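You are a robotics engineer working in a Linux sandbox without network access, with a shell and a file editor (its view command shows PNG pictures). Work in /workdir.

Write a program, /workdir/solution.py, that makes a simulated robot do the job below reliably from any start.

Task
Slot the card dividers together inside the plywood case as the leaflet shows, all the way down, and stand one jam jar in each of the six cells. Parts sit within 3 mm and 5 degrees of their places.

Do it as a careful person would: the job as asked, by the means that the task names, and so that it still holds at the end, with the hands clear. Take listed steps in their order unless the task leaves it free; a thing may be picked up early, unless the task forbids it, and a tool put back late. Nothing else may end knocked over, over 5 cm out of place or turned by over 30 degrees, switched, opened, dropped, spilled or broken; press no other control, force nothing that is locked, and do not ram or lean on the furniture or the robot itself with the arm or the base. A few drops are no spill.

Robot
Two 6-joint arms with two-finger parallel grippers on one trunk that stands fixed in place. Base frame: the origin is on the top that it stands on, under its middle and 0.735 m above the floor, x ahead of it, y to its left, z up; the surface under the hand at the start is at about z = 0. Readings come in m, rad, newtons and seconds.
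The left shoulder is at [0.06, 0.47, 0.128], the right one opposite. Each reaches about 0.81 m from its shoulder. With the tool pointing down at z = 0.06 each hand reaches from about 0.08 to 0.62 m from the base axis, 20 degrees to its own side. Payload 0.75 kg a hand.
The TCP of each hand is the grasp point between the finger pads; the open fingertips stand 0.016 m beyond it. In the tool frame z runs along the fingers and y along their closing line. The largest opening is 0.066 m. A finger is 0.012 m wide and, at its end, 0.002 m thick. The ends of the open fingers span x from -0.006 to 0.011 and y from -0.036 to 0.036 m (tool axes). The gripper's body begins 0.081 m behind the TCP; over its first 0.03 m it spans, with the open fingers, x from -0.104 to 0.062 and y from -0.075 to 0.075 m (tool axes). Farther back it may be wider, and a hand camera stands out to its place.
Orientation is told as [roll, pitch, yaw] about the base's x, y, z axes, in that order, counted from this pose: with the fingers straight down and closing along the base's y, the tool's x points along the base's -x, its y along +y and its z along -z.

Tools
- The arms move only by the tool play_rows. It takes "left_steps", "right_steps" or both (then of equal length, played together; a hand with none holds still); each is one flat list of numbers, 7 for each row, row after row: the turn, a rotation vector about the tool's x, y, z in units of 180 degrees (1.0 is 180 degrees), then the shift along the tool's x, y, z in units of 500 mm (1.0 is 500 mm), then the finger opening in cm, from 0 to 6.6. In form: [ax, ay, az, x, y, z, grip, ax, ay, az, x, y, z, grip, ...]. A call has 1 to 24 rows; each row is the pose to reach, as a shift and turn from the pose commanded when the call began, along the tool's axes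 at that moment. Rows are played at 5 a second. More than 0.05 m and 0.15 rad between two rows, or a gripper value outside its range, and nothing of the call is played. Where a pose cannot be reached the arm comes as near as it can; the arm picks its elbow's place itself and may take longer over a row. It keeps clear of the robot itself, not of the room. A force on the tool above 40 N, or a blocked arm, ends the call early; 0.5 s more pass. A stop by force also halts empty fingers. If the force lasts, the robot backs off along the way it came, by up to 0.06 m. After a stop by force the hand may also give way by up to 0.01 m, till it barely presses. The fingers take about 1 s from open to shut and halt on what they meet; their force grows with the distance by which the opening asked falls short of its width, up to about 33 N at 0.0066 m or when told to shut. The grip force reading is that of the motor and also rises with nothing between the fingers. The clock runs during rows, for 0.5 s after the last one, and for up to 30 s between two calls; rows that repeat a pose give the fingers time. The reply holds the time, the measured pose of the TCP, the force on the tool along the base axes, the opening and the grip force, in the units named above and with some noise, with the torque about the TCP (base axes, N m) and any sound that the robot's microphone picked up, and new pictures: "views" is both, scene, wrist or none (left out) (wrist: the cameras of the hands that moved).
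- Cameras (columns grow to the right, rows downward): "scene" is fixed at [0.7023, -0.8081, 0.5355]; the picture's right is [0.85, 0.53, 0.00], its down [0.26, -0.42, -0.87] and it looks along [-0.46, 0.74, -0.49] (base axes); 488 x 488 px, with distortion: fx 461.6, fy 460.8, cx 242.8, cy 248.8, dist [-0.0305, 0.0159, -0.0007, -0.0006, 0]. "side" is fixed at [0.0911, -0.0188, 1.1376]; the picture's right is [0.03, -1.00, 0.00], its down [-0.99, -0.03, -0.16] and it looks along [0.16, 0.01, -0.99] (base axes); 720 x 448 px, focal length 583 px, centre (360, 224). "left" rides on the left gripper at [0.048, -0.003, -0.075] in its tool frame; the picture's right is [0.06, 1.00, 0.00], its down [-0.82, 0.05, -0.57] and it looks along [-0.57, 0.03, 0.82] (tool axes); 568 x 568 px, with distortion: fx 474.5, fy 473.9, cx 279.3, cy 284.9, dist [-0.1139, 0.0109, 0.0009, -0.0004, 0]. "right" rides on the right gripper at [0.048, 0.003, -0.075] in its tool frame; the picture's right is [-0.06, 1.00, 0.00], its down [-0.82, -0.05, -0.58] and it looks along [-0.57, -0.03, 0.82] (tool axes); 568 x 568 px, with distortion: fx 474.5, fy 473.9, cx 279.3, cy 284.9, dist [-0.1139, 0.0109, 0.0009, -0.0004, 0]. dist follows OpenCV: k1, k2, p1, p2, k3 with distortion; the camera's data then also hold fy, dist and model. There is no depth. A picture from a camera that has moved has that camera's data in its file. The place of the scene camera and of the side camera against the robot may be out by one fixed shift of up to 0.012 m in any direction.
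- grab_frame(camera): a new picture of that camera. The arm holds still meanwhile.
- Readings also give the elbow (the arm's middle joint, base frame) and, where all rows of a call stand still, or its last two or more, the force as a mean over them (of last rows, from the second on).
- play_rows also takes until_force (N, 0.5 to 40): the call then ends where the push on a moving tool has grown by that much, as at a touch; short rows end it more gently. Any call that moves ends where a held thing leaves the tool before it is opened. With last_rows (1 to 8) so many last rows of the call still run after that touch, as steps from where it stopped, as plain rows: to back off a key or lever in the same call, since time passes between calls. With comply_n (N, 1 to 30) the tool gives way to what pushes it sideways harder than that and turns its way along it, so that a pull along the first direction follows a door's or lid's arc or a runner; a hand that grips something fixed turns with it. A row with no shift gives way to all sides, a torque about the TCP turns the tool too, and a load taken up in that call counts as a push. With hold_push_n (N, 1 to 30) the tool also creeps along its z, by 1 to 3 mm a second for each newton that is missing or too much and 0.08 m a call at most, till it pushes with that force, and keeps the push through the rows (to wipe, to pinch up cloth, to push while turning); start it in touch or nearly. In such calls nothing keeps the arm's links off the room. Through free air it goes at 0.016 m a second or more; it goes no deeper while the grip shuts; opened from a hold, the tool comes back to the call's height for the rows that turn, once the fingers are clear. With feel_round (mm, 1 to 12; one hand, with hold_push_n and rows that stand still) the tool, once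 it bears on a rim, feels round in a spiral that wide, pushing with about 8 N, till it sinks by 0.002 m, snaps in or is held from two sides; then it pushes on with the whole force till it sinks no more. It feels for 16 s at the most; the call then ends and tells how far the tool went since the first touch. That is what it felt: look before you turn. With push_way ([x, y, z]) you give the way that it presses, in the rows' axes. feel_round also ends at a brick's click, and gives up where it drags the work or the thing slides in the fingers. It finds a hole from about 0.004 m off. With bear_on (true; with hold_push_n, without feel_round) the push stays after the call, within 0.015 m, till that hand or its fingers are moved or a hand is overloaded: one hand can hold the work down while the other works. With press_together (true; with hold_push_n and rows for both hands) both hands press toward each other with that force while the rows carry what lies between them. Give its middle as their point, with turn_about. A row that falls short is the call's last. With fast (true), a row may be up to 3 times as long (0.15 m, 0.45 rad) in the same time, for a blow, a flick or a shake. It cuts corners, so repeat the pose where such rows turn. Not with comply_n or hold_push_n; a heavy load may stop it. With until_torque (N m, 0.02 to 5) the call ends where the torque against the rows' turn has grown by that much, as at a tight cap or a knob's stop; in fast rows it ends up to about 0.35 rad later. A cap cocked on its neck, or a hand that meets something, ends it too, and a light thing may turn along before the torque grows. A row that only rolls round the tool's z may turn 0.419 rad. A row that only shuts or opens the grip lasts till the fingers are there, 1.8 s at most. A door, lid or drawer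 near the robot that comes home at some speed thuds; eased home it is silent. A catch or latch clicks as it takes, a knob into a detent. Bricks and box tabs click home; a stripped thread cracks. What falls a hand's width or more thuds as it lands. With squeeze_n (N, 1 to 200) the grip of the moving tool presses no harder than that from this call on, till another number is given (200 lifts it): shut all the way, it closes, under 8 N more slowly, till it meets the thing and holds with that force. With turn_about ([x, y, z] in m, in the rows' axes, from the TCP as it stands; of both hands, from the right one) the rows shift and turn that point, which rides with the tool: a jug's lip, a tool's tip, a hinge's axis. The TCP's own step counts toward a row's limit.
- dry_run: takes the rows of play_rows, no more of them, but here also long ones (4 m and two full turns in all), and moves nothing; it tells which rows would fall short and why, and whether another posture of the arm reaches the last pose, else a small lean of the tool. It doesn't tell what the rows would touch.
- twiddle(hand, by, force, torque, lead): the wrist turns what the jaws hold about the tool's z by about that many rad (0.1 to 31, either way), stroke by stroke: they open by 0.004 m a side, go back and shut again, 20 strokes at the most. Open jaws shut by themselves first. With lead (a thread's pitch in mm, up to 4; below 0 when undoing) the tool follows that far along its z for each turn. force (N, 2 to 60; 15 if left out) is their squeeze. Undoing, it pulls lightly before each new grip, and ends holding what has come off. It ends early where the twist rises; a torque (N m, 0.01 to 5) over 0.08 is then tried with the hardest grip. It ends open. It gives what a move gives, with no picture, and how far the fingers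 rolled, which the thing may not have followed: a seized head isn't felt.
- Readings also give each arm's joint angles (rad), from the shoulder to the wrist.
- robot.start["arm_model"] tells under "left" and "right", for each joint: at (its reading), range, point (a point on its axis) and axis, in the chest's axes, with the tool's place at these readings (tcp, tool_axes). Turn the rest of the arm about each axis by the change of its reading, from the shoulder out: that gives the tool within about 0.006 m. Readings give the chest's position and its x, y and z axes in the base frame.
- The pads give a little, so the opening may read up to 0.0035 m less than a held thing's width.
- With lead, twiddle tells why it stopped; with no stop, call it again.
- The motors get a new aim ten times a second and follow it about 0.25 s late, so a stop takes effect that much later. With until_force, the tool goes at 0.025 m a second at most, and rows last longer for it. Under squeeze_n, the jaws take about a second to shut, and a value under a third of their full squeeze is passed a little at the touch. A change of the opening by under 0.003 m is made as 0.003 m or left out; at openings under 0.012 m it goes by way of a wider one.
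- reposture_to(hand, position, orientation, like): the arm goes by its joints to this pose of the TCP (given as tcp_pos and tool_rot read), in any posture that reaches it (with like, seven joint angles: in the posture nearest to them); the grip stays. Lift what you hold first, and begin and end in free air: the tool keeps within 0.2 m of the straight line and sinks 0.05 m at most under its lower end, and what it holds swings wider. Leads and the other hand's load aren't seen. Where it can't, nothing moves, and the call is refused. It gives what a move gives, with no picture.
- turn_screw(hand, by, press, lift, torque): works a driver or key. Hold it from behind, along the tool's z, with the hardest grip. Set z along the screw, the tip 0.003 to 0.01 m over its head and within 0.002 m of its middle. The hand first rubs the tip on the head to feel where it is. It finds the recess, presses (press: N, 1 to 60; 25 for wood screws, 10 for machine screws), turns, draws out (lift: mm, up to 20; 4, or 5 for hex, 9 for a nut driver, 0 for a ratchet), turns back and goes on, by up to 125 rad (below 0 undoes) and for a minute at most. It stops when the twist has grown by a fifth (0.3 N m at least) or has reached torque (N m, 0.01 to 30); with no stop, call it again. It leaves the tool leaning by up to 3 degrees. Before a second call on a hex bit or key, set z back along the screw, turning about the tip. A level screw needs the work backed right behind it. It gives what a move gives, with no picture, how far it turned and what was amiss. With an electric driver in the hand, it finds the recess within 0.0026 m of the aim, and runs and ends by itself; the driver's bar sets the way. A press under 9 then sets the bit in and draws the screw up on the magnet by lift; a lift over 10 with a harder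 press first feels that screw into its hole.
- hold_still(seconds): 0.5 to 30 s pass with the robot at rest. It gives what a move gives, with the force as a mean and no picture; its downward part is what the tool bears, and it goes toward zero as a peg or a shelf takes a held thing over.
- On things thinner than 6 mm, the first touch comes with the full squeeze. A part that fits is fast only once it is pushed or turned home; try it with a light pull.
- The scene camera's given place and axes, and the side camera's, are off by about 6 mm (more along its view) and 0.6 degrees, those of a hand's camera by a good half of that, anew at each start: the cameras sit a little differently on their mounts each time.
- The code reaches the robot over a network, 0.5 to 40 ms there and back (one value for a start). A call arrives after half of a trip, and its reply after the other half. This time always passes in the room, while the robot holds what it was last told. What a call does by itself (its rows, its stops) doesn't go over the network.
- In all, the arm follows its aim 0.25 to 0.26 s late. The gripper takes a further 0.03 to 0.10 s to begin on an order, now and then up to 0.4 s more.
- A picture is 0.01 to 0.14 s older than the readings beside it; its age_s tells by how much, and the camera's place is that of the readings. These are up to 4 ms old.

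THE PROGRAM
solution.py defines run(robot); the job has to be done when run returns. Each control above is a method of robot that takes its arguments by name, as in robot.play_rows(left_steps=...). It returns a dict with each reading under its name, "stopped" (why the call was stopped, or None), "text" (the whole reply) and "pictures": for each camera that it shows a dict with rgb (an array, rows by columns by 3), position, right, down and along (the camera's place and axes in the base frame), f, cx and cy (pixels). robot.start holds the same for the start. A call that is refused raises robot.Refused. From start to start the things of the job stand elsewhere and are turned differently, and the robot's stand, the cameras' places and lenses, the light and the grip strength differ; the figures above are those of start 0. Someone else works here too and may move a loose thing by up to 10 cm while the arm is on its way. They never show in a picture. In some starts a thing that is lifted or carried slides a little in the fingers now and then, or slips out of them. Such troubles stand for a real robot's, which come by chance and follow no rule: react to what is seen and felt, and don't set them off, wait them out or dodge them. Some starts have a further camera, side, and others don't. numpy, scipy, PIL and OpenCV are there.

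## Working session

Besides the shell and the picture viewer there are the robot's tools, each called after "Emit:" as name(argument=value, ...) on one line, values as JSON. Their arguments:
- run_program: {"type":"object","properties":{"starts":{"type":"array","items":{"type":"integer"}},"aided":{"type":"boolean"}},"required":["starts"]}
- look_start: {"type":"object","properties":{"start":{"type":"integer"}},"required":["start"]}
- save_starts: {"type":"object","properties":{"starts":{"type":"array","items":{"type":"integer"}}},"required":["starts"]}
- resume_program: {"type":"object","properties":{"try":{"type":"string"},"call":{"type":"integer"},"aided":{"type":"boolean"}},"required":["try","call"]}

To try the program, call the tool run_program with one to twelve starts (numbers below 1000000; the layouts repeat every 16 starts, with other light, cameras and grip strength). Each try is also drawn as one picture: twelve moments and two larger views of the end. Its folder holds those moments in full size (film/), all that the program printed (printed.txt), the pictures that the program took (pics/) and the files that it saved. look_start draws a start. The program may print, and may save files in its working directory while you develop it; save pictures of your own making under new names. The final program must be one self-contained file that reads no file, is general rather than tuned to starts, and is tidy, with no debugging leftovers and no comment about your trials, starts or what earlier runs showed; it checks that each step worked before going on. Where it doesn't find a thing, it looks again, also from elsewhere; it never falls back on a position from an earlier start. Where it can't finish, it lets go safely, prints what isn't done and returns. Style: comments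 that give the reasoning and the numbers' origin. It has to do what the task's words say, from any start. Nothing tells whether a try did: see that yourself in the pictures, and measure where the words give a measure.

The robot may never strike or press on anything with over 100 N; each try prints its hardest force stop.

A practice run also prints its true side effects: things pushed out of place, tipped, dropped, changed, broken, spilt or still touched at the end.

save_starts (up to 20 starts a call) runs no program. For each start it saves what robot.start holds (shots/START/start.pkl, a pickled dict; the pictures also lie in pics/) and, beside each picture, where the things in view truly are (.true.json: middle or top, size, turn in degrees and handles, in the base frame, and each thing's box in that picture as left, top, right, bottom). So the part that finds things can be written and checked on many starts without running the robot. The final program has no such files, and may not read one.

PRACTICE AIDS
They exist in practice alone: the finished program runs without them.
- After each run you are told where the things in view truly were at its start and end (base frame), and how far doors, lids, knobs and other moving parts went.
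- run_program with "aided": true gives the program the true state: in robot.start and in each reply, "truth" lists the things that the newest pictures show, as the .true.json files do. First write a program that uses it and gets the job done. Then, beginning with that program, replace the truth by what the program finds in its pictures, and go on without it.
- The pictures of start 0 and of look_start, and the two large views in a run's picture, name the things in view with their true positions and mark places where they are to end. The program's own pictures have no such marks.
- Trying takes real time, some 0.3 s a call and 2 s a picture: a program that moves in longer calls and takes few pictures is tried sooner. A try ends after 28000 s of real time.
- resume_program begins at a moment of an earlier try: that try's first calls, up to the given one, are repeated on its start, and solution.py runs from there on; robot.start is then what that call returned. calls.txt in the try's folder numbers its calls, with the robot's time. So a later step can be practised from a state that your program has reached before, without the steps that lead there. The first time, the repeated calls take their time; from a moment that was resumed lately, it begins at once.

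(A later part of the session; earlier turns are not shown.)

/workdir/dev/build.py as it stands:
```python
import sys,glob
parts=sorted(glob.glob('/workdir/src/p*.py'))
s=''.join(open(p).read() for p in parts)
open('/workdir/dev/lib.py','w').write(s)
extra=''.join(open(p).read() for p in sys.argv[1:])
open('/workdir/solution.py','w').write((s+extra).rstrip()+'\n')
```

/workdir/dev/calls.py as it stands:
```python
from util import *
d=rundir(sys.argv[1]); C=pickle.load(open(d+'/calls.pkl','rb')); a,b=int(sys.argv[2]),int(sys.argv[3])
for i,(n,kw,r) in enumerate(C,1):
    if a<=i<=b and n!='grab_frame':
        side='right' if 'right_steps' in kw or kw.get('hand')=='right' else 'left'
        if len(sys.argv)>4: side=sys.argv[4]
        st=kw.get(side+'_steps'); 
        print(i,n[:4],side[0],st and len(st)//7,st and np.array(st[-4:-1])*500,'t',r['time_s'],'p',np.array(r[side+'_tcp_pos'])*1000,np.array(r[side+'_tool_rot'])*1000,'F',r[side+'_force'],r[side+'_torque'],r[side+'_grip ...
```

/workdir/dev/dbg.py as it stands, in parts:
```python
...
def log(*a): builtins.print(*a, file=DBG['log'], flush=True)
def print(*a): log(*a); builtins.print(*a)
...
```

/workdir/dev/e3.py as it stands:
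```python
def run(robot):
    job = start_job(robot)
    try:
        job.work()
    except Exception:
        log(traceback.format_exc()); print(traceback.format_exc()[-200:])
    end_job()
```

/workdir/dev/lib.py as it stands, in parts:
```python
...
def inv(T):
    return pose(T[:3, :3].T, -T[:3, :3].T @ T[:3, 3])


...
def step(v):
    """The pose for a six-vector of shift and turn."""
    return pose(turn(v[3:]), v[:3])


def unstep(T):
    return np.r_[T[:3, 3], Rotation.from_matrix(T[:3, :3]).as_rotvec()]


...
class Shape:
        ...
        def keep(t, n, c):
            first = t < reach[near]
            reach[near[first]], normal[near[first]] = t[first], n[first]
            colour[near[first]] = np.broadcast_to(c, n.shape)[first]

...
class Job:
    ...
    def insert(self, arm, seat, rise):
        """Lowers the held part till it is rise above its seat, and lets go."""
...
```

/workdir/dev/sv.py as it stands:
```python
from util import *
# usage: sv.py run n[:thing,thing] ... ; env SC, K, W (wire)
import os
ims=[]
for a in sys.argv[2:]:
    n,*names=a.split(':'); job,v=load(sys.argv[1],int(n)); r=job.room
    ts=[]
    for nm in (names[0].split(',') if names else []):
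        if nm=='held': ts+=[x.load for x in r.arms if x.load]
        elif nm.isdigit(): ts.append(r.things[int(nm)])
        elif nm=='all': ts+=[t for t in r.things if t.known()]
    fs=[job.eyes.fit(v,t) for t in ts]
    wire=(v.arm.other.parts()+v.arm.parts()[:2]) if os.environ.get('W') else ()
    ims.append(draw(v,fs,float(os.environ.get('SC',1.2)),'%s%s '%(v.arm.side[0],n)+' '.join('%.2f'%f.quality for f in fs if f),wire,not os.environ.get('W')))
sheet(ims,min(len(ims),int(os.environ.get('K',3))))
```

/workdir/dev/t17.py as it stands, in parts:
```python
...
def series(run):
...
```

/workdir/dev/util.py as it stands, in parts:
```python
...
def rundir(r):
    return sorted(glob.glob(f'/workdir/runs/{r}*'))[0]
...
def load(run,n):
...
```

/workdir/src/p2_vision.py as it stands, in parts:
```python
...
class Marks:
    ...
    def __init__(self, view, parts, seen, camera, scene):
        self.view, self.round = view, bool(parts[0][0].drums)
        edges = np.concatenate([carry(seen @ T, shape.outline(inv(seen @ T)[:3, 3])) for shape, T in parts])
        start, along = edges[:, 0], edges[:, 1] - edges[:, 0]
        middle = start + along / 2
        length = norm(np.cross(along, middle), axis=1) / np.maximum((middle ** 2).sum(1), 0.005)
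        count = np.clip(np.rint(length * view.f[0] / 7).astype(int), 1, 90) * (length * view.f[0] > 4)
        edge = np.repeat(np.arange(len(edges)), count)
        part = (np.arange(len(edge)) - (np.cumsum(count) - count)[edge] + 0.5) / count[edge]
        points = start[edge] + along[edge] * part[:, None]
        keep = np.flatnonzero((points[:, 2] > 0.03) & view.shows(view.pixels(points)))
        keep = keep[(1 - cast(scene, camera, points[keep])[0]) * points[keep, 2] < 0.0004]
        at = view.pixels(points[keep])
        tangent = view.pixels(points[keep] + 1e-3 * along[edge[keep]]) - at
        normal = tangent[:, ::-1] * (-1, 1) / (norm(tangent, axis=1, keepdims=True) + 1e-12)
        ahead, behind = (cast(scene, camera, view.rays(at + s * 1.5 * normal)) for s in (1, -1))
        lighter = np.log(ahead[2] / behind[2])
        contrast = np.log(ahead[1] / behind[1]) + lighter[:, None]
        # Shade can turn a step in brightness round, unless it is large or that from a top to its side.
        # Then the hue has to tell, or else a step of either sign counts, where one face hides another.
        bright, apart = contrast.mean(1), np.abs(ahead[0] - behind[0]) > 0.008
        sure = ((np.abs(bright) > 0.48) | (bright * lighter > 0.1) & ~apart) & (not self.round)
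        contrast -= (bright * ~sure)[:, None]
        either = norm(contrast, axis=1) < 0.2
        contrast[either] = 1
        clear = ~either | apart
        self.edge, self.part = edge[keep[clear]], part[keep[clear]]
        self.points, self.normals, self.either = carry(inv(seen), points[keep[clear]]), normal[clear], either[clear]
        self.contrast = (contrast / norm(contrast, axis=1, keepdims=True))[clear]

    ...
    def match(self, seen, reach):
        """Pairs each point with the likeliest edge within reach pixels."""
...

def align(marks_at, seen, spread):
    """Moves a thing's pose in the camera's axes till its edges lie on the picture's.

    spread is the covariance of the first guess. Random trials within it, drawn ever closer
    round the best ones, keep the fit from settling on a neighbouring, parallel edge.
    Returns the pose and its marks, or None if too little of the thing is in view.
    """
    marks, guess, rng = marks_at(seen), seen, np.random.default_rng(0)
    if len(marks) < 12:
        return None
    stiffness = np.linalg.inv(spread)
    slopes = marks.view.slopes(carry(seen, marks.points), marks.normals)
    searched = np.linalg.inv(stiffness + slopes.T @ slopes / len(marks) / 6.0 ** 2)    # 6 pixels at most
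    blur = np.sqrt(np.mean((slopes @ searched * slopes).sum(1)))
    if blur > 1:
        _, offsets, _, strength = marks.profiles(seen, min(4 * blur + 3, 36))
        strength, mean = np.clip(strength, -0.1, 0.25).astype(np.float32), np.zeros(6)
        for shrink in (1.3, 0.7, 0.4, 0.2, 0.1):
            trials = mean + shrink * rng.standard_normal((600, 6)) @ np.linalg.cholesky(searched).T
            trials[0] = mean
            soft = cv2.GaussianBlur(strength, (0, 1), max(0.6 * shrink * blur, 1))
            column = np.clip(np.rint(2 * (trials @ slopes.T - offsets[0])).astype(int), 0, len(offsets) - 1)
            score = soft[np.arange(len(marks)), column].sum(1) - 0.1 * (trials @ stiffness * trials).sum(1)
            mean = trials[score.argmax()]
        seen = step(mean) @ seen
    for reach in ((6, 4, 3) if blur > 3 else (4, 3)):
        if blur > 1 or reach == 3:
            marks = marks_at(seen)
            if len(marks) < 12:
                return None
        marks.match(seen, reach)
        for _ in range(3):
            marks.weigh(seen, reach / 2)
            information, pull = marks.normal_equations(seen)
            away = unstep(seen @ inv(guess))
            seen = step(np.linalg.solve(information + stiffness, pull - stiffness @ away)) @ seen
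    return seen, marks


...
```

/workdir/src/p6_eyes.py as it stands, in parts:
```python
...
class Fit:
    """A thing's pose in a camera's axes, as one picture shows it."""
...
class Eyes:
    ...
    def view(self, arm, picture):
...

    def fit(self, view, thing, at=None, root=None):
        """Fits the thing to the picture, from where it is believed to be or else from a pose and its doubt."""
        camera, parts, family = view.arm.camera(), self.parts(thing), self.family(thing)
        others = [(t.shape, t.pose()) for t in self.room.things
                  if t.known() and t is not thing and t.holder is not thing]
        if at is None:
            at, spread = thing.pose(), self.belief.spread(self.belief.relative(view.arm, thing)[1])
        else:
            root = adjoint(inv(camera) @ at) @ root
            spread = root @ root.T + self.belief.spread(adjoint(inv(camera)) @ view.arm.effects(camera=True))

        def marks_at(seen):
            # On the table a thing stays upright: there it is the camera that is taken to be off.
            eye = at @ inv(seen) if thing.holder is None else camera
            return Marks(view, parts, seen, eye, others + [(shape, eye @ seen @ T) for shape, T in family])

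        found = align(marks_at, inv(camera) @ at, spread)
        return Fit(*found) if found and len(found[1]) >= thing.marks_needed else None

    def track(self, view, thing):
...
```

Emit:
run_program(starts=[0,3,9])

```text
start 0: the program ran to its end; ended at 379 s after 262 calls; force stops 0; side effects: none; picture: runs/009_start0/film.png
truly, at the start (base frame, m): plywood jar case middle [0.387, -0.048, 0.05], turned -105.0 degrees; long divider middle [0.235, 0.231, 0.041], turned -2.0 degrees; long divider middle [0.233, 0.195, 0.041], turned -2.0 degrees; long divider middle [0.232, 0.159, 0.041], turned -2.0 degrees; cross divider middle [0.265, 0.425, 0.041], turned -3.0 degrees; cross divider middle [0.263, 0.389, 0.041], turned -3.0 degrees; cross divider middle [0.261, 0.353, 0.041], turned -3.0 degrees; cross divider middle [0.259, 0.317, 0.041], turned -3.0 degrees; plum jam jar middle [0.097, -0.261, 0.044], turned 48.0 degrees; plum jam jar middle [0.222, -0.291, 0.044], turned -157.0 degrees; plum jam jar middle [0.178, -0.004, 0.044], turned 110.0 degrees; plum jam jar middle [0.353, -0.319, 0.044], turned -42.0 degrees; plum jam jar middle [0.546, -0.278, 0.044], turned 41.0 degrees; plum jam jar middle [0.432, -0.455, 0.044], turned 107.0 degrees; narrow divider stand middle [0.233, 0.195, 0.012], turned -92.0 degrees; leaflet middle [0.636, 0.061, 0.133], turned -89.0 degrees
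truly, at the end (base frame, m): plywood jar case middle [0.387, -0.048, 0.05], turned -105.0 degrees; long divider middle [0.235, 0.231, 0.041], turned -2.0 degrees; long divider middle [0.233, 0.195, 0.041], turned -2.0 degrees; long divider middle [0.232, 0.159, 0.041], turned -2.0 degrees; cross divider middle [0.265, 0.425, 0.041], turned -3.0 degrees; cross divider middle [0.263, 0.389, 0.041], turned -3.0 degrees; cross divider middle [0.261, 0.353, 0.041], turned -3.0 degrees; cross divider middle [0.259, 0.317, 0.041], turned -3.0 degrees; plum jam jar middle [0.097, -0.261, 0.044], turned 48.0 degrees; plum jam jar middle [0.222, -0.291, 0.044], turned -157.0 degrees; plum jam jar middle [0.178, -0.004, 0.044], turned 110.0 degrees; plum jam jar middle [0.353, -0.319, 0.044], turned -42.0 degrees; plum jam jar middle [0.546, -0.278, 0.044], turned 41.0 degrees; plum jam jar middle [0.432, -0.455, 0.044], turned 107.0 degrees; narrow divider stand middle [0.233, 0.195, 0.012], turned -92.0 degrees; wide divider stand middle [0.262, 0.371, 0.012], turned -93.0 degrees

start 3: the program ran to its end; ended at 392 s after 263 calls; force stops 0; side effects: none; picture: runs/009_start3/film.png
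truly, at the start (base frame, m): plywood jar case middle [0.232, 0.098, 0.05], turned 12.0 degrees; long divider middle [0.299, 0.347, 0.041], turned -27.0 degrees; long divider middle [0.283, 0.315, 0.041], turned -27.0 degrees; long divider middle [0.267, 0.283, 0.041], turned -27.0 degrees; cross divider middle [0.306, 0.586, 0.041], turned 5.0 degrees; cross divider middle [0.309, 0.551, 0.041], turned 5.0 degrees; cross divider middle [0.312, 0.515, 0.041], turned 5.0 degrees; cross divider middle [0.315, 0.479, 0.041], turned 5.0 degrees; plum jam jar middle [0.167, -0.09, 0.044], turned -28.0 degrees; plum jam jar middle [0.105, -0.234, 0.044], turned -156.0 degrees; plum jam jar middle [0.37, -0.329, 0.044], turned 176.0 degrees; plum jam jar middle [0.284, -0.193, 0.044], turned 158.0 degrees; plum jam jar middle [0.429, 0.142, 0.044], turned -103.0 degrees; plum jam jar middle [0.356, -0.086, 0.044], turned -129.0 degrees; narrow divider stand middle [0.283, 0.315, 0.012], turned -117.0 degrees; masking tape roll middle [0.7, -0.42, 0.012], turned -65.0 degrees
truly, at the end (base frame, m): plywood jar case middle [0.232, 0.098, 0.05], turned 12.0 degrees; long divider middle [0.299, 0.347, 0.041], turned -27.0 degrees; long divider middle [0.283, 0.315, 0.041], turned -27.0 degrees; long divider middle [0.267, 0.283, 0.041], turned -27.0 degrees; cross divider middle [0.306, 0.586, 0.041], turned 5.0 degrees; cross divider middle [0.309, 0.551, 0.041], turned 5.0 degrees; cross divider middle [0.312, 0.515, 0.041], turned 5.0 degrees; cross divider middle [0.315, 0.479, 0.041], turned 5.0 degrees; plum jam jar middle [0.167, -0.09, 0.044], turned -28.0 degrees; plum jam jar middle [0.105, -0.234, 0.044], turned -156.0 degrees; plum jam jar middle [0.37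, -0.329, 0.044], turned 176.0 degrees; plum jam jar middle [0.284, -0.193, 0.044], turned 158.0 degrees; plum jam jar middle [0.429, 0.142, 0.044], turned -103.0 degrees; plum jam jar middle [0.356, -0.086, 0.044], turned -129.0 degrees; wide divider stand middle [0.311, 0.533, 0.012], turned -85.0 degrees; narrow divider stand middle [0.283, 0.315, 0.012], turned -117.0 degrees

start 9: the program ran to its end; ended at 385 s after 262 calls; force stops 0; side effects: none; picture: runs/009_start9/film.png
truly, at the start (base frame, m): plywood jar case middle [0.258, -0.036, 0.05], turned 10.0 degrees; long divider middle [0.319, 0.222, 0.041], turned -26.0 degrees; long divider middle [0.304, 0.19, 0.041], turned -26.0 degrees; long divider middle [0.288, 0.157, 0.041], turned -26.0 degrees; cross divider middle [0.374, 0.44, 0.041], turned 24.0 degrees; cross divider middle [0.388, 0.407, 0.041], turned 24.0 degrees; cross divider middle [0.402, 0.374, 0.041], turned 24.0 degrees; cross divider middle [0.417, 0.341, 0.041], turned 24.0 degrees; plum jam jar middle [0.251, -0.221, 0.044], turned -71.0 degrees; plum jam jar middle [0.428, -0.41, 0.044], turned 80.0 degrees; plum jam jar middle [0.367, -0.268, 0.044], turned 27.0 degrees; plum jam jar middle [0.177, -0.339, 0.044], turned -152.0 degrees; plum jam jar middle [0.472, -0.08, 0.044], turned 177.0 degrees; plum jam jar middle [0.316, -0.374, 0.044], turned 134.0 degrees; narrow divider stand middle [0.304, 0.19, 0.012], turned -116.0 degrees; wide divider stand middle [0.395, 0.391, 0.012], turned -66.0 degrees
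truly, at the end (base frame, m): plywood jar case middle [0.258, -0.036, 0.05], turned 10.0 degrees; long divider middle [0.319, 0.222, 0.041], turned -26.0 degrees; long divider middle [0.304, 0.19, 0.041], turned -26.0 degrees; long divider middle [0.288, 0.157, 0.041], turned -26.0 degrees; cross divider middle [0.374, 0.44, 0.041], turned 24.0 degrees; cross divider middle [0.388, 0.407, 0.041], turned 24.0 degrees; cross divider middle [0.402, 0.374, 0.041], turned 24.0 degrees; cross divider middle [0.417, 0.341, 0.041], turned 24.0 degrees; plum jam jar middle [0.251, -0.221, 0.044], turned -71.0 degrees; plum jam jar middle [0.428, -0.41, 0.044], turned 80.0 degrees; plum jam jar middle [0.367, -0.268, 0.044], turned 27.0 degrees; plum jam jar middle [0.177, -0.339, 0.044], turned -152.0 degrees; plum jam jar middle [0.472, -0.08, 0.044], turned 177.0 degrees; plum jam jar middle [0.316, -0.374, 0.044], turned 134.0 degrees; narrow divider stand middle [0.304, 0.19, 0.012], turned -116.0 degrees; wide divider stand middle [0.395, 0.391, 0.012], turned -66.0 degrees
```

```bash
cd /workdir; cat > dev/t27.py <<'E'
from util import *
O=[o for d in sorted(glob.glob('/workdir/runs/%s*'%sys.argv[1])) for o in pickle.load(open(d+'/out.pkl','rb'))]
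for v in sorted({o[0] for o in O}):
    E=np.array([o[4] for o in O if o[0]==v])*1000
    print(v,len(E),'mean',E.mean(0),'rms',np.sqrt((E**2).mean(0)),'p95',np.percentile(np.abs(E),95,axis=0),'max',np.abs(E).max(0))
E
python3 dev/t27.py 009
```

```text
0 96 mean [-0.03 -0.07  0.28] rms [0.48 0.76 1.48] p95 [0.95 1.66 2.83] max [1.44 2.41 4.  ]
1 96 mean [0.11 0.19 0.75] rms [0.62 0.65 1.89] p95 [1.21 1.27 3.38] max [1.49 2.4  6.5 ]
2 96 mean [ 0.02 -0.01  0.21] rms [0.75 0.82 1.64] p95 [1.46 1.51 3.03] max [2.64 3.67 5.39]
3 96 mean [-0.06  0.1   0.22] rms [0.65 0.64 1.71] p95 [1.29 1.02 3.33] max [2.31 2.42 4.4 ]
4 96 mean [-0.03 -0.09  0.15] rms [0.58 0.66 1.7 ] p95 [1.27 1.28 3.23] max [1.85 2.54 5.  ]
10 12 mean [-0.26 -0.26 -0.09] rms [0.59 0.62 1.49] p95 [1.13 1.15 2.82] max [1.61 1.77 3.7 ]
11 12 mean [-0.21 -0.26 -0.36] rms [0.4  0.62 1.76] p95 [0.71 1.17 3.48] max [0.79 1.82 3.7 ]
12 12 mean [-0.2  -0.19 -0.45] rms [0.4  0.62 1.84] p95 [0.68 1.29 3.58] max [0.8  1.78 3.8 ]
20 24 mean [-0.38 -0.03 -0.77] rms [0.77 0.7  1.66] p95 [1.25 1.33 3.43] max [2.36 1.43 4.2 ]
21 24 mean [-0.3  -0.03 -1.06] rms [0.66 0.42 1.79] p95 [1.19 0.64 3.73] max [1.37 0.71 4.2 ]
22 24 mean [-0.26 -0.   -1.3 ] rms [0.53 0.5  2.06] p95 [0.93 0.83 4.16] max [0.99 1.58 5.2 ]
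```

```bash
cd /workdir; cat > dev/t28.py <<'E'
from t17 import *
A={'none':[],'card':[],'jar':[]}
for run in ('008_start32','008_start33','008_start39','008_start45','008_start47','008_start36'):
    for s,o in series(run).items():
        for e in o:
            if e['rows'] and e['p'][2]>0.16 and e['n']=='play_rows': A['none' if e['w']>.06 else 'jar' if e['w']>.04 else 'card'].append(e['cmd']-e['q'])
for k,v in A.items():
    print(k,len(v)); print(np.percentile(np.array(v)*1000,[0.5,5,25,50,75,95,99.5],axis=0).round(1))
E
cd dev; python3 t28.py
```

```text
none 819
[[-11.2 -42.5 -32.2 -11.7 -20.3 -12.1]
 [ -5.8 -35.3 -24.5  -8.1 -10.7  -8.9]
 [ -2.6 -26.2 -13.6  -3.3  -5.1  -4.1]
 [ -0.2 -15.8  -4.9   0.6  -1.   -0.2]
 [  2.4  -5.2   0.3   4.4   3.    3.4]
 [  5.9   0.5   7.7   8.4   8.8   8.7]
 [ 10.7   4.9  23.9  11.1  14.4  13.4]]
card 458
[[ -6.9 -45.2 -34.   -7.5 -16.6  -9.8]
 [ -4.4 -39.4 -23.   -5.  -10.2  -6.7]
 [ -2.1 -29.9 -13.2  -1.6  -4.7  -2.4]
 [ -0.5 -19.   -4.6   0.1  -1.   -0.1]
 [  1.5  -9.8   0.2   2.1   2.5   2.3]
 [  4.6  -1.9   6.4   5.1   7.5   6.7]
 [  7.2   4.3  14.8   8.3  16.4   9.5]]
jar 440
[[ -7.7 -54.  -37.9  -7.5 -17.6  -9.9]
 [ -4.4 -50.2 -23.7  -5.3 -14.3  -5.4]
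 [ -1.6 -41.1 -11.9  -1.9  -8.2  -2.3]
 [ -0.1 -30.3  -5.6   0.   -3.2  -0.2]
 [  1.4 -16.1   0.5   2.    0.6   2.1]
 [  4.   -3.7   8.5   6.4   6.2   5.4]
 [  5.7   3.5  13.7  11.1  10.6   8.3]]
```

```bash
cd /workdir; grep -n -E 'CLOSE|thud|Trying' runs/008_start34/log.txt | cut -c1-220 | tail -12 | head -6; python3 dev/calls.py 008_start34 572 582 right | cut -c1-200; grep -n -B6 -A1 'jar#11 \[' runs/008_start41/log.txt | cut -c1-140
```

```text
175:CLOSE left cross#9 +25/+0.28/45 @305 t571 r553
217:CLOSE left cross#8 +25/+0.28/45 @359 t657 r642
256:CLOSE left cross#7 +45/+0.14/52 @412 t746 r737
292:CLOSE left cross#6 +56/+0.42/53 @463 t833 r820
330:CLOSE right jar#14 +2/+0.28/72 @516 t923 r939
374:CLOSE right jar#12 +1/+0.14/72 @571 t1016 r1041
572 play r 6 [2.94 2.46 8.42] t 1018.1 p [ 435.1 -241.3  110.8] [  47. -195.  523.] F [-1.0, -0.8, 2.6] [-0.12, 0.12, 0.02] 0.0659 0.2
573 play r 6 [ 2.05 -2.13  6.71] t 1019.8 p [ 435.8 -242.3  104.7] [  39. -197.  529.] F [0.5, 0.2, 2.8] [-0.1, 0.22, 0.0] 0.0659 0.0
574 play r 6 [2.1  1.22 6.98] t 1021.6 p [ 433.8 -242.7   95.8] [  45. -188.  524.] F [-2.2, -1.0, 0.6] [0.05, -0.22, -0.04] 0.0659 0.1
575 play r 6 [ 0.66 -2.33  5.73] t 1023.3 p [ 436.2 -243.5   90.9] [  39. -197.  517.] F [1.2, 0.5, 3.6] [-0.06, 0.2, -0.02] 0.0659 0.0
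576 play r 3 [0. 0. 0.] t 1024.9 p [ 435.9 -243.6   90.5] [  38. -195.  517.] F [0.4, 0.5, 4.8] [-0.09, 0.11, 0.06] 0.0501 26.4
577 play r 9 [ -9.45   1.77 -37.44] t 1027.2 p [ 433.7 -244.6  110.5] [  38. -178.  520.] F [1.3, 0.5, -8.1] [0.17, -0.15, -0.02] 0.0501 26.8
578 play r 11 [-17.69   5.72 -93.12] t 1030.2 p [ 433.2 -243.2  209.2] [  46. -192.  536.] F [-2.7, -1.9, -1.0] [0.14, -0.2, 0.01] 0.0 20.9
579 play r 3 [0. 0. 0.] t 1032.2 p [ 433.5 -243.   209.3] [  46. -194.  536.] F [-1.8, -0.8, -1.3] [0.1, -0.15, 0.02] 0.0631 0.1
580 repo r None None t 1033.3 p [ 433.4 -243.1  209.2] [  46. -194.  536.] F [0.7, -0.1, 1.6] [0.09, -0.08, 0.0] 0.0631 0.0
581 play r 19 [255.43 -37.86  -1.77] t 1037.7 p [ 236.8 -403.6  159.7] [  47. -197.  363.] F [4.7, 2.1, 2.3] [-0.09, 0.21, 0.07] 0.0659 0.0
582 hold r None None t 1038.8 p [ 236.7 -403.7  159.5] [  47. -197.  363.] F [3.4, 1.0, 3.1] [-0.06, 0.19, 0.02] 0.0659 0.0
354-  v72 r hunt jar#12: True n 76 q 0.91 s 0 [-0.2 -0.3 0.2 -0.0 -0.0 0.0] (1) [313.0 6.1 7.8]
355-jar#12 [62.0 31.0] w0 [-0.0 -0.3 0.0 -0.1 -0.3 0.0] @536 t940 r919
356-  v73 r track jar#11: True n 75 q 0.88 s 3 [3.3 2.2 -1.3 0.2 -0.1 -0.2]
357-  v74 r track jar#11: True n 76 q 0.90 s 1 [0.4 0.3 -1.0 -0.0 0.2 -0.0]
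358-CLOSE right jar#11 +0/-0.00/72 @543 t952 r929
359-  took [-0.3 0.0 -1.8 -0.0 -2.3 -0.0] 0.05
360:INSERT right jar#11 [0.0 31.0] rise [0.0] @550 t965 r942
361-  v75 truth-belief in tool [-1.2 0.1 0.3] {'size': [0.054, 0.053, 0.088], 'yaw': 131.0, 'tilt': 1, 'foot_top_z': [0.112, 0.201]}
--
395-    c583 [-0.3 0.5 3.8] [0.0 0.6 3.8] behind -2.2 F [0.3, 0.2, -7.1]
396-    c584 [0.4 0.8 1.8] [0.5 0.6 1.8] behind 0.5 F [2.9, 6.4, -0.1]
397-    c585 [-0.2 0.6 -0.8] [-0.2 0.6 -0.8] behind 0.2 F [3.1, 7.7, 4.4]
398-    c586 [-0.2 0.6 -0.8] [-0.2 0.6 -0.8] behind 0.0 F [1.8, 5.4, -2.0]
399-  v79 r track case#0: True n 236 q 0.76 s 9 [6.8 -0.1 -0.4 -2.1 -3.0 1.5]
400-  v79 r hunt jar#11: True n 74 q 0.94 s 15 [-6.3 4.9 -0.1 0.3 0.5 0.5] (1) [250.3 -5.9 8.2]
401:jar#11 [0.0 31.0] w0 [-6.1 4.7 -0.0 -6.1 4.7 -0.0] @592 t1024 r1010
402-  v80 r track jar#13: True n 76 q 0.91 s 1 [-0.6 2.3 -0.2 0.2 -0.0 -0.0]
```

```bash
cd /workdir; SC=1.3 K=2 python3 dev/sv.py 008_start41 79:0,11 72:0,12; grep -h 'track case#0: True' runs/008_*/log.txt | awk '{gsub(/[\[\]]/,""); d=sqrt($12^2+$13^2+$14^2); if (d>3.5 && substr($1,2)+0>24) print}' | head -30
```

```text
  v27 r track case#0: True n 431 q 0.56 s 20 0.7 -8.8 -0.5 -9.8 3.3 4.4
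  v30 r track case#0: True n 481 q 0.79 s 22 -1.2 -4.5 2.5 -2.8 3.0 1.6
  v79 r track case#0: True n 236 q 0.76 s 9 6.8 -0.1 -0.4 -2.1 -3.0 1.5
  v82 l track case#0: True n 319 q 0.84 s 5 -5.2 -0.6 0.2 0.2 -0.2 -2.0
  v35 l track case#0: True n 387 q 0.56 s 16 5.8 -5.0 -1.0 0.8 -4.1 21.5
  v38 r track case#0: True n 269 q 0.71 s 3 4.1 -1.2 0.0 -1.8 -3.2 3.1
  v57 l track case#0: True n 165 q 0.73 s 3 4.0 -0.3 0.1 0.3 -0.7 0.9
  v58 r track case#0: True n 180 q 0.72 s 16 -3.7 0.4 0.7 0.0 2.2 1.6
```

View /workdir/dev/v.png

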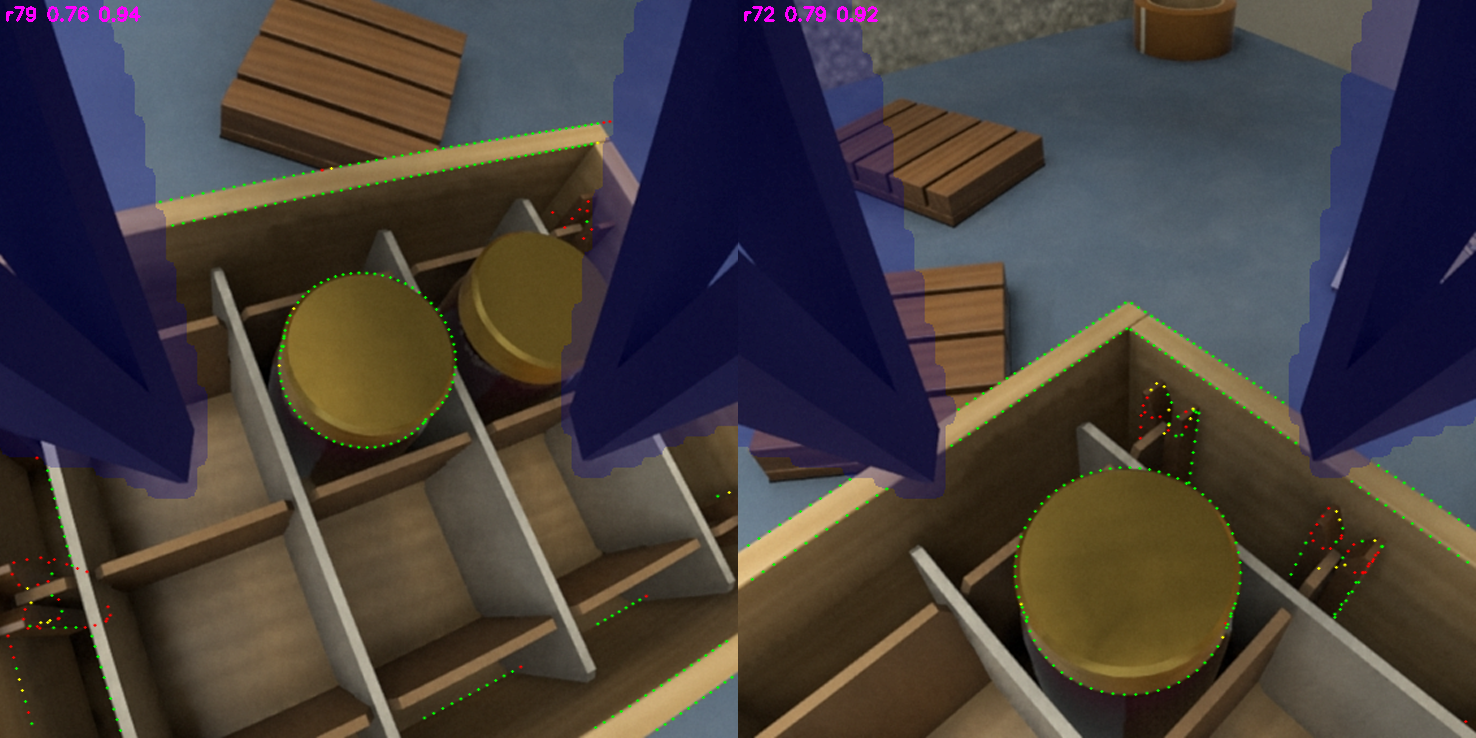

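```bash
cd /workdir; python3 - <<'E'
import re
p='src/p2_vision.py'; s=open(p).read()
s=s.replace('''def align(marks_at, seen, spread):
    """Moves a thing's pose in the camera's axes till its edges lie on the picture's.

    spread is the covariance of the first guess. Random trials within it, drawn ever closer
    round the best ones, keep the fit from settling on a neighbouring, parallel edge.
    Returns the pose and its marks, or None if too little of the thing is in view.
    """
    marks, guess, rng = marks_at(seen), seen, np.random.default_rng(0)
''','''def align(marks_at, seen, guess, spread, rng):
    """Moves a thing's pose in the camera's axes till its edges lie on the picture's.

    spread is the covariance of the guess. Random trials within it, drawn ever closer round
    the best ones, keep the fit from settling on a neighbouring, parallel edge.
    Returns the pose and its marks, or None if too little of the thing is in view.
    """
    marks = marks_at(seen)
''')
s=s.replace('''        for shrink in (1.3, 0.7, 0.4, 0.2, 0.1):
''','''        away = unstep(seen @ inv(guess))
        for shrink in (1.3, 0.7, 0.4, 0.2, 0.1):
''')
s=s.replace('''            score = soft[np.arange(len(marks)), column].sum(1) - 0.1 * (trials @ stiffness * trials).sum(1)
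            mean = trials[score.argmax()]
''','''            strain = ((trials + away) @ stiffness * (trials + away)).sum(1)
            mean = trials[(soft[np.arange(len(marks)), column].sum(1) - 0.1 * strain).argmax()]
''')
s=s.replace('''        part = (np.arange(len(edge))''','''        part = (np.arange(len(edge))''')
s=s.replace('''        self.edge, self.part = edge[keep[clear]], part[keep[clear]]
''','')
open(p,'w').write(s)
p='src/p6_eyes.py'; s=open(p).read()
s=s.replace('''        found = align(marks_at, inv(camera) @ at, spread)
        return Fit(*found) if found and len(found[1]) >= thing.marks_needed else None
''','''        # A fit that is only partly right is taken up again, and so is a fresh start near the guess.
        guess, best, rng = inv(camera) @ at, None, np.random.default_rng(0)
        for attempt in range(tries):
            start = guess if not attempt else best.seen if attempt % 2 else step(
                0.7 * rng.multivariate_normal(np.zeros(6), spread)) @ guess
            found = align(marks_at, start, guess, spread, rng)
            if found and len(found[1]) >= thing.marks_needed:
                best = max(filter(None, (best, Fit(*found))), key=lambda fit: fit.quality)
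            if best is None or best.quality > 0.75:
                break
        return best
''')
s=s.replace("def fit(self, view, thing, at=None, root=None):","def fit(self, view, thing, at=None, root=None, tries=6):")
open(p,'w').write(s)
E
python3 dev/build.py dev/dbg.py dev/e3.py
cat > dev/t29.py <<'E'
from util import *
import re
for d in sorted(glob.glob('/workdir/runs/008*')):
    run=d.split('/')[-1]; out=[]
    for l in open(d+'/log.txt'):
        m=re.match(r'  v(\d+) (.) track case#0: (\w+) n \d+ q ([\d.]+)',l)
        if m and int(m[1])<(18 if '37' not in run else 11) and float(m[4])<.68:
            job,v=load(run,int(m[1])); t=time.time()
            out.append('v%s%s %s>'%(m[1],m[2],m[4])+'/'.join('%.2f'%job.eyes.fit(v,job.case,tries=k).quality for k in (2,6,12)))
    print(run[-2:],' '.join(out),flush=True)
E
python3 dev/t29.py
```

```text
32 v3l 0.67>0.67/0.67/0.67
33 v9r 0.50>0.88/0.88/0.88
34 v9r 0.51>0.51/0.51/0.83
36 v4l 0.54>0.54/0.55/0.55 v7l 0.67>0.67/0.67/0.67 v12r 0.66>0.73/0.73/0.73 v15r 0.45>0.72/0.72/0.72 v16r 0.64>0.64/0.65/0.65
37 v9r 0.59>0.59/0.59/0.65 v10r 0.40>0.41/0.41/0.42
38 v5l 0.65>0.65/0.65/0.65 v9r 0.25>0.51/0.51/0.51 v10r 0.36>0.75/0.75/0.75
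39 
41 v9r 0.30>0.37/0.42/0.82 v10r 0.36>0.77/0.77/0.77
42 v2l 0.51>0.51/0.69/0.71 v10r 0.49>0.53/0.54/0.67 v14r 0.66>0.66/0.66/0.66
44 v2l 0.58>0.58/0.65/0.73 v4l 0.61>0.62/0.73/0.73
45 v9r 0.67>0.68/0.68/0.68 v15r 0.65>0.65/0.65/0.65
47 v2l 0.60>0.60/0.60/0.60 v9r 0.53>0.54/0.68/0.69 v10r 0.67>0.69/0.76/0.76
```

```bash
cd /workdir; python3 - <<'E'
import sys; sys.path.insert(0,'dev')
from util import *
d=rundir('008_start34'); ims=[]
import os
vs=sorted(glob.glob(d+'/v*.pkl')); print(len(vs))
for n in range(70,len(vs)+1):
    v=pickle.load(open(d+'/v%03d.pkl'%n,'rb'))
    ly=[t for t in v['truth'] if 'jar' in t['name'] and t.get('tilt',0)>45]
    if ly: print(n,v['side'],{k:x for k,x in ly[0].items() if k!='name'})
E
ls runs/008_start34/film; grep -n -B3 -A3 'CLOSE right jar#12' runs/008_start34/log.txt | cut -c1-200
```

```text
113
86 right {'centre': [0.403, -0.192, 0.027], 'size': [0.054, 0.053, 0.088], 'yaw': 13.0, 'tilt': 90, 'foot_top_z': [-0.01, 0.064]}
87 right {'centre': [0.403, -0.192, 0.027], 'size': [0.054, 0.053, 0.088], 'yaw': 13.0, 'tilt': 90, 'foot_top_z': [-0.01, 0.064]}
88 left {'centre': [0.403, -0.192, 0.027], 'size': [0.054, 0.053, 0.088], 'yaw': 13.0, 'tilt': 90, 'foot_top_z': [-0.01, 0.064]}
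89 right {'centre': [0.403, -0.192, 0.027], 'size': [0.054, 0.053, 0.088], 'yaw': 13.0, 'tilt': 90, 'foot_top_z': [-0.01, 0.064]}
90 left {'centre': [0.403, -0.192, 0.027], 'size': [0.054, 0.053, 0.088], 'yaw': 13.0, 'tilt': 90, 'foot_top_z': [-0.01, 0.064]}
91 left {'centre': [0.403, -0.192, 0.027], 'size': [0.054, 0.053, 0.088], 'yaw': 13.0, 'tilt': 90, 'foot_top_z': [-0.01, 0.064]}
92 right {'centre': [0.403, -0.192, 0.027], 'size': [0.054, 0.053, 0.088], 'yaw': 13.0, 'tilt': 90, 'foot_top_z': [-0.01, 0.064]}
93 right {'centre': [0.403, -0.192, 0.027], 'size': [0.054, 0.053, 0.088], 'yaw': 13.0, 'tilt': 90, 'foot_top_z': [-0.01, 0.064]}
94 right {'centre': [0.403, -0.192, 0.027], 'size': [0.054, 0.053, 0.088], 'yaw': 13.0, 'tilt': 90, 'foot_top_z': [-0.01, 0.064]}
95 left {'centre': [0.403, -0.192, 0.027], 'size': [0.054, 0.053, 0.088], 'yaw': 13.0, 'tilt': 90, 'foot_top_z': [-0.01, 0.064]}
96 right {'centre': [0.403, -0.192, 0.027], 'size': [0.054, 0.053, 0.088], 'yaw': 13.0, 'tilt': 90, 'foot_top_z': [-0.01, 0.064]}
97 left {'centre': [0.403, -0.192, 0.027], 'size': [0.054, 0.053, 0.088], 'yaw': 13.0, 'tilt': 90, 'foot_top_z': [-0.01, 0.064]}
98 left {'centre': [0.403, -0.192, 0.027], 'size': [0.054, 0.053, 0.088], 'yaw': 13.0, 'tilt': 90, 'foot_top_z': [-0.01, 0.064]}
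99 right {'centre': [0.403, -0.192, 0.027], 'size': [0.054, 0.053, 0.088], 'yaw': 13.0, 'tilt': 90, 'foot_top_z': [-0.01, 0.064]}
100 right {'centre': [0.403, -0.192, 0.027], 'size': [0.054, 0.053, 0.088], 'yaw': 13.0, 'tilt': 90, 'foot_top_z': [-0.01, 0.064]}
101 right {'centre': [0.403, -0.192, 0.027], 'size': [0.054, 0.053, 0.088], 'yaw': 13.0, 'tilt': 90, 'foot_top_z': [-0.01, 0.064]}
102 left {'centre': [0.403, -0.192, 0.027], 'size': [0.054, 0.053, 0.088], 'yaw': 13.0, 'tilt': 90, 'foot_top_z': [-0.01, 0.064]}
103 right {'centre': [0.403, -0.192, 0.027], 'size': [0.054, 0.053, 0.088], 'yaw': 13.0, 'tilt': 90, 'foot_top_z': [-0.01, 0.064]}
104 left {'centre': [0.403, -0.192, 0.027], 'size': [0.054, 0.053, 0.088], 'yaw': 13.0, 'tilt': 90, 'foot_top_z': [-0.01, 0.064]}
105 left {'centre': [0.403, -0.192, 0.027], 'size': [0.054, 0.053, 0.088], 'yaw': 13.0, 'tilt': 90, 'foot_top_z': [-0.01, 0.064]}
106 right {'centre': [0.403, -0.192, 0.027], 'size': [0.054, 0.053, 0.088], 'yaw': 13.0, 'tilt': 90, 'foot_top_z': [-0.01, 0.064]}
107 right {'centre': [0.403, -0.192, 0.027], 'size': [0.054, 0.053, 0.088], 'yaw': 13.0, 'tilt': 90, 'foot_top_z': [-0.01, 0.064]}
108 right {'centre': [0.403, -0.192, 0.027], 'size': [0.054, 0.053, 0.088], 'yaw': 13.0, 'tilt': 90, 'foot_top_z': [-0.01, 0.064]}
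109 left {'centre': [0.403, -0.192, 0.027], 'size': [0.054, 0.053, 0.088], 'yaw': 13.0, 'tilt': 90, 'foot_top_z': [-0.01, 0.064]}
110 right {'centre': [0.403, -0.192, 0.027], 'size': [0.054, 0.053, 0.088], 'yaw': 13.0, 'tilt': 90, 'foot_top_z': [-0.01, 0.064]}
111 left {'centre': [0.403, -0.192, 0.027], 'size': [0.054, 0.053, 0.088], 'yaw': 13.0, 'tilt': 90, 'foot_top_z': [-0.01, 0.064]}
112 left {'centre': [0.403, -0.192, 0.027], 'size': [0.054, 0.053, 0.088], 'yaw': 13.0, 'tilt': 90, 'foot_top_z': [-0.01, 0.064]}
113 right {'centre': [0.403, -0.192, 0.027], 'size': [0.054, 0.053, 0.088], 'yaw': 13.0, 'tilt': 90, 'foot_top_z': [-0.01, 0.064]}
00_0s.png
01_42s.png
02_93s.png
03_144s.png
04_207s.png
05_323s.png
06_455s.png
07_700s.png
08_824s.png
09_969s.png
10_1193s.png
11_1359s.png
371-jar#14 [62.0 31.0] w0 [0.3 -0.2 0.0 0.3 -0.2 0.0] @564 t1006 r1033
372-  v84 r track jar#12: True n 74 q 0.92 s 1 [0.2 2.0 -1.1 0.1 0.2 -0.1]
373-  v85 r track jar#12: True n 83 q 0.95 s 1 [0.1 -0.0 -0.8 0.1 0.2 -0.0]
374:CLOSE right jar#12 +1/+0.14/72 @571 t1016 r1041
375-  took [0.7 0.0 -0.1 0.0 2.7 0.0] 0.0501
376-  ![578 play_rows] heard: thud | stopped in row 11 (right hand): the held thing left the tool; the commanded pose is now the measured one
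377-Trying again: the right arm stopped: stopped in row 11 (right hand): the held thing left the tool; the commanded pose is now the measured one.
```

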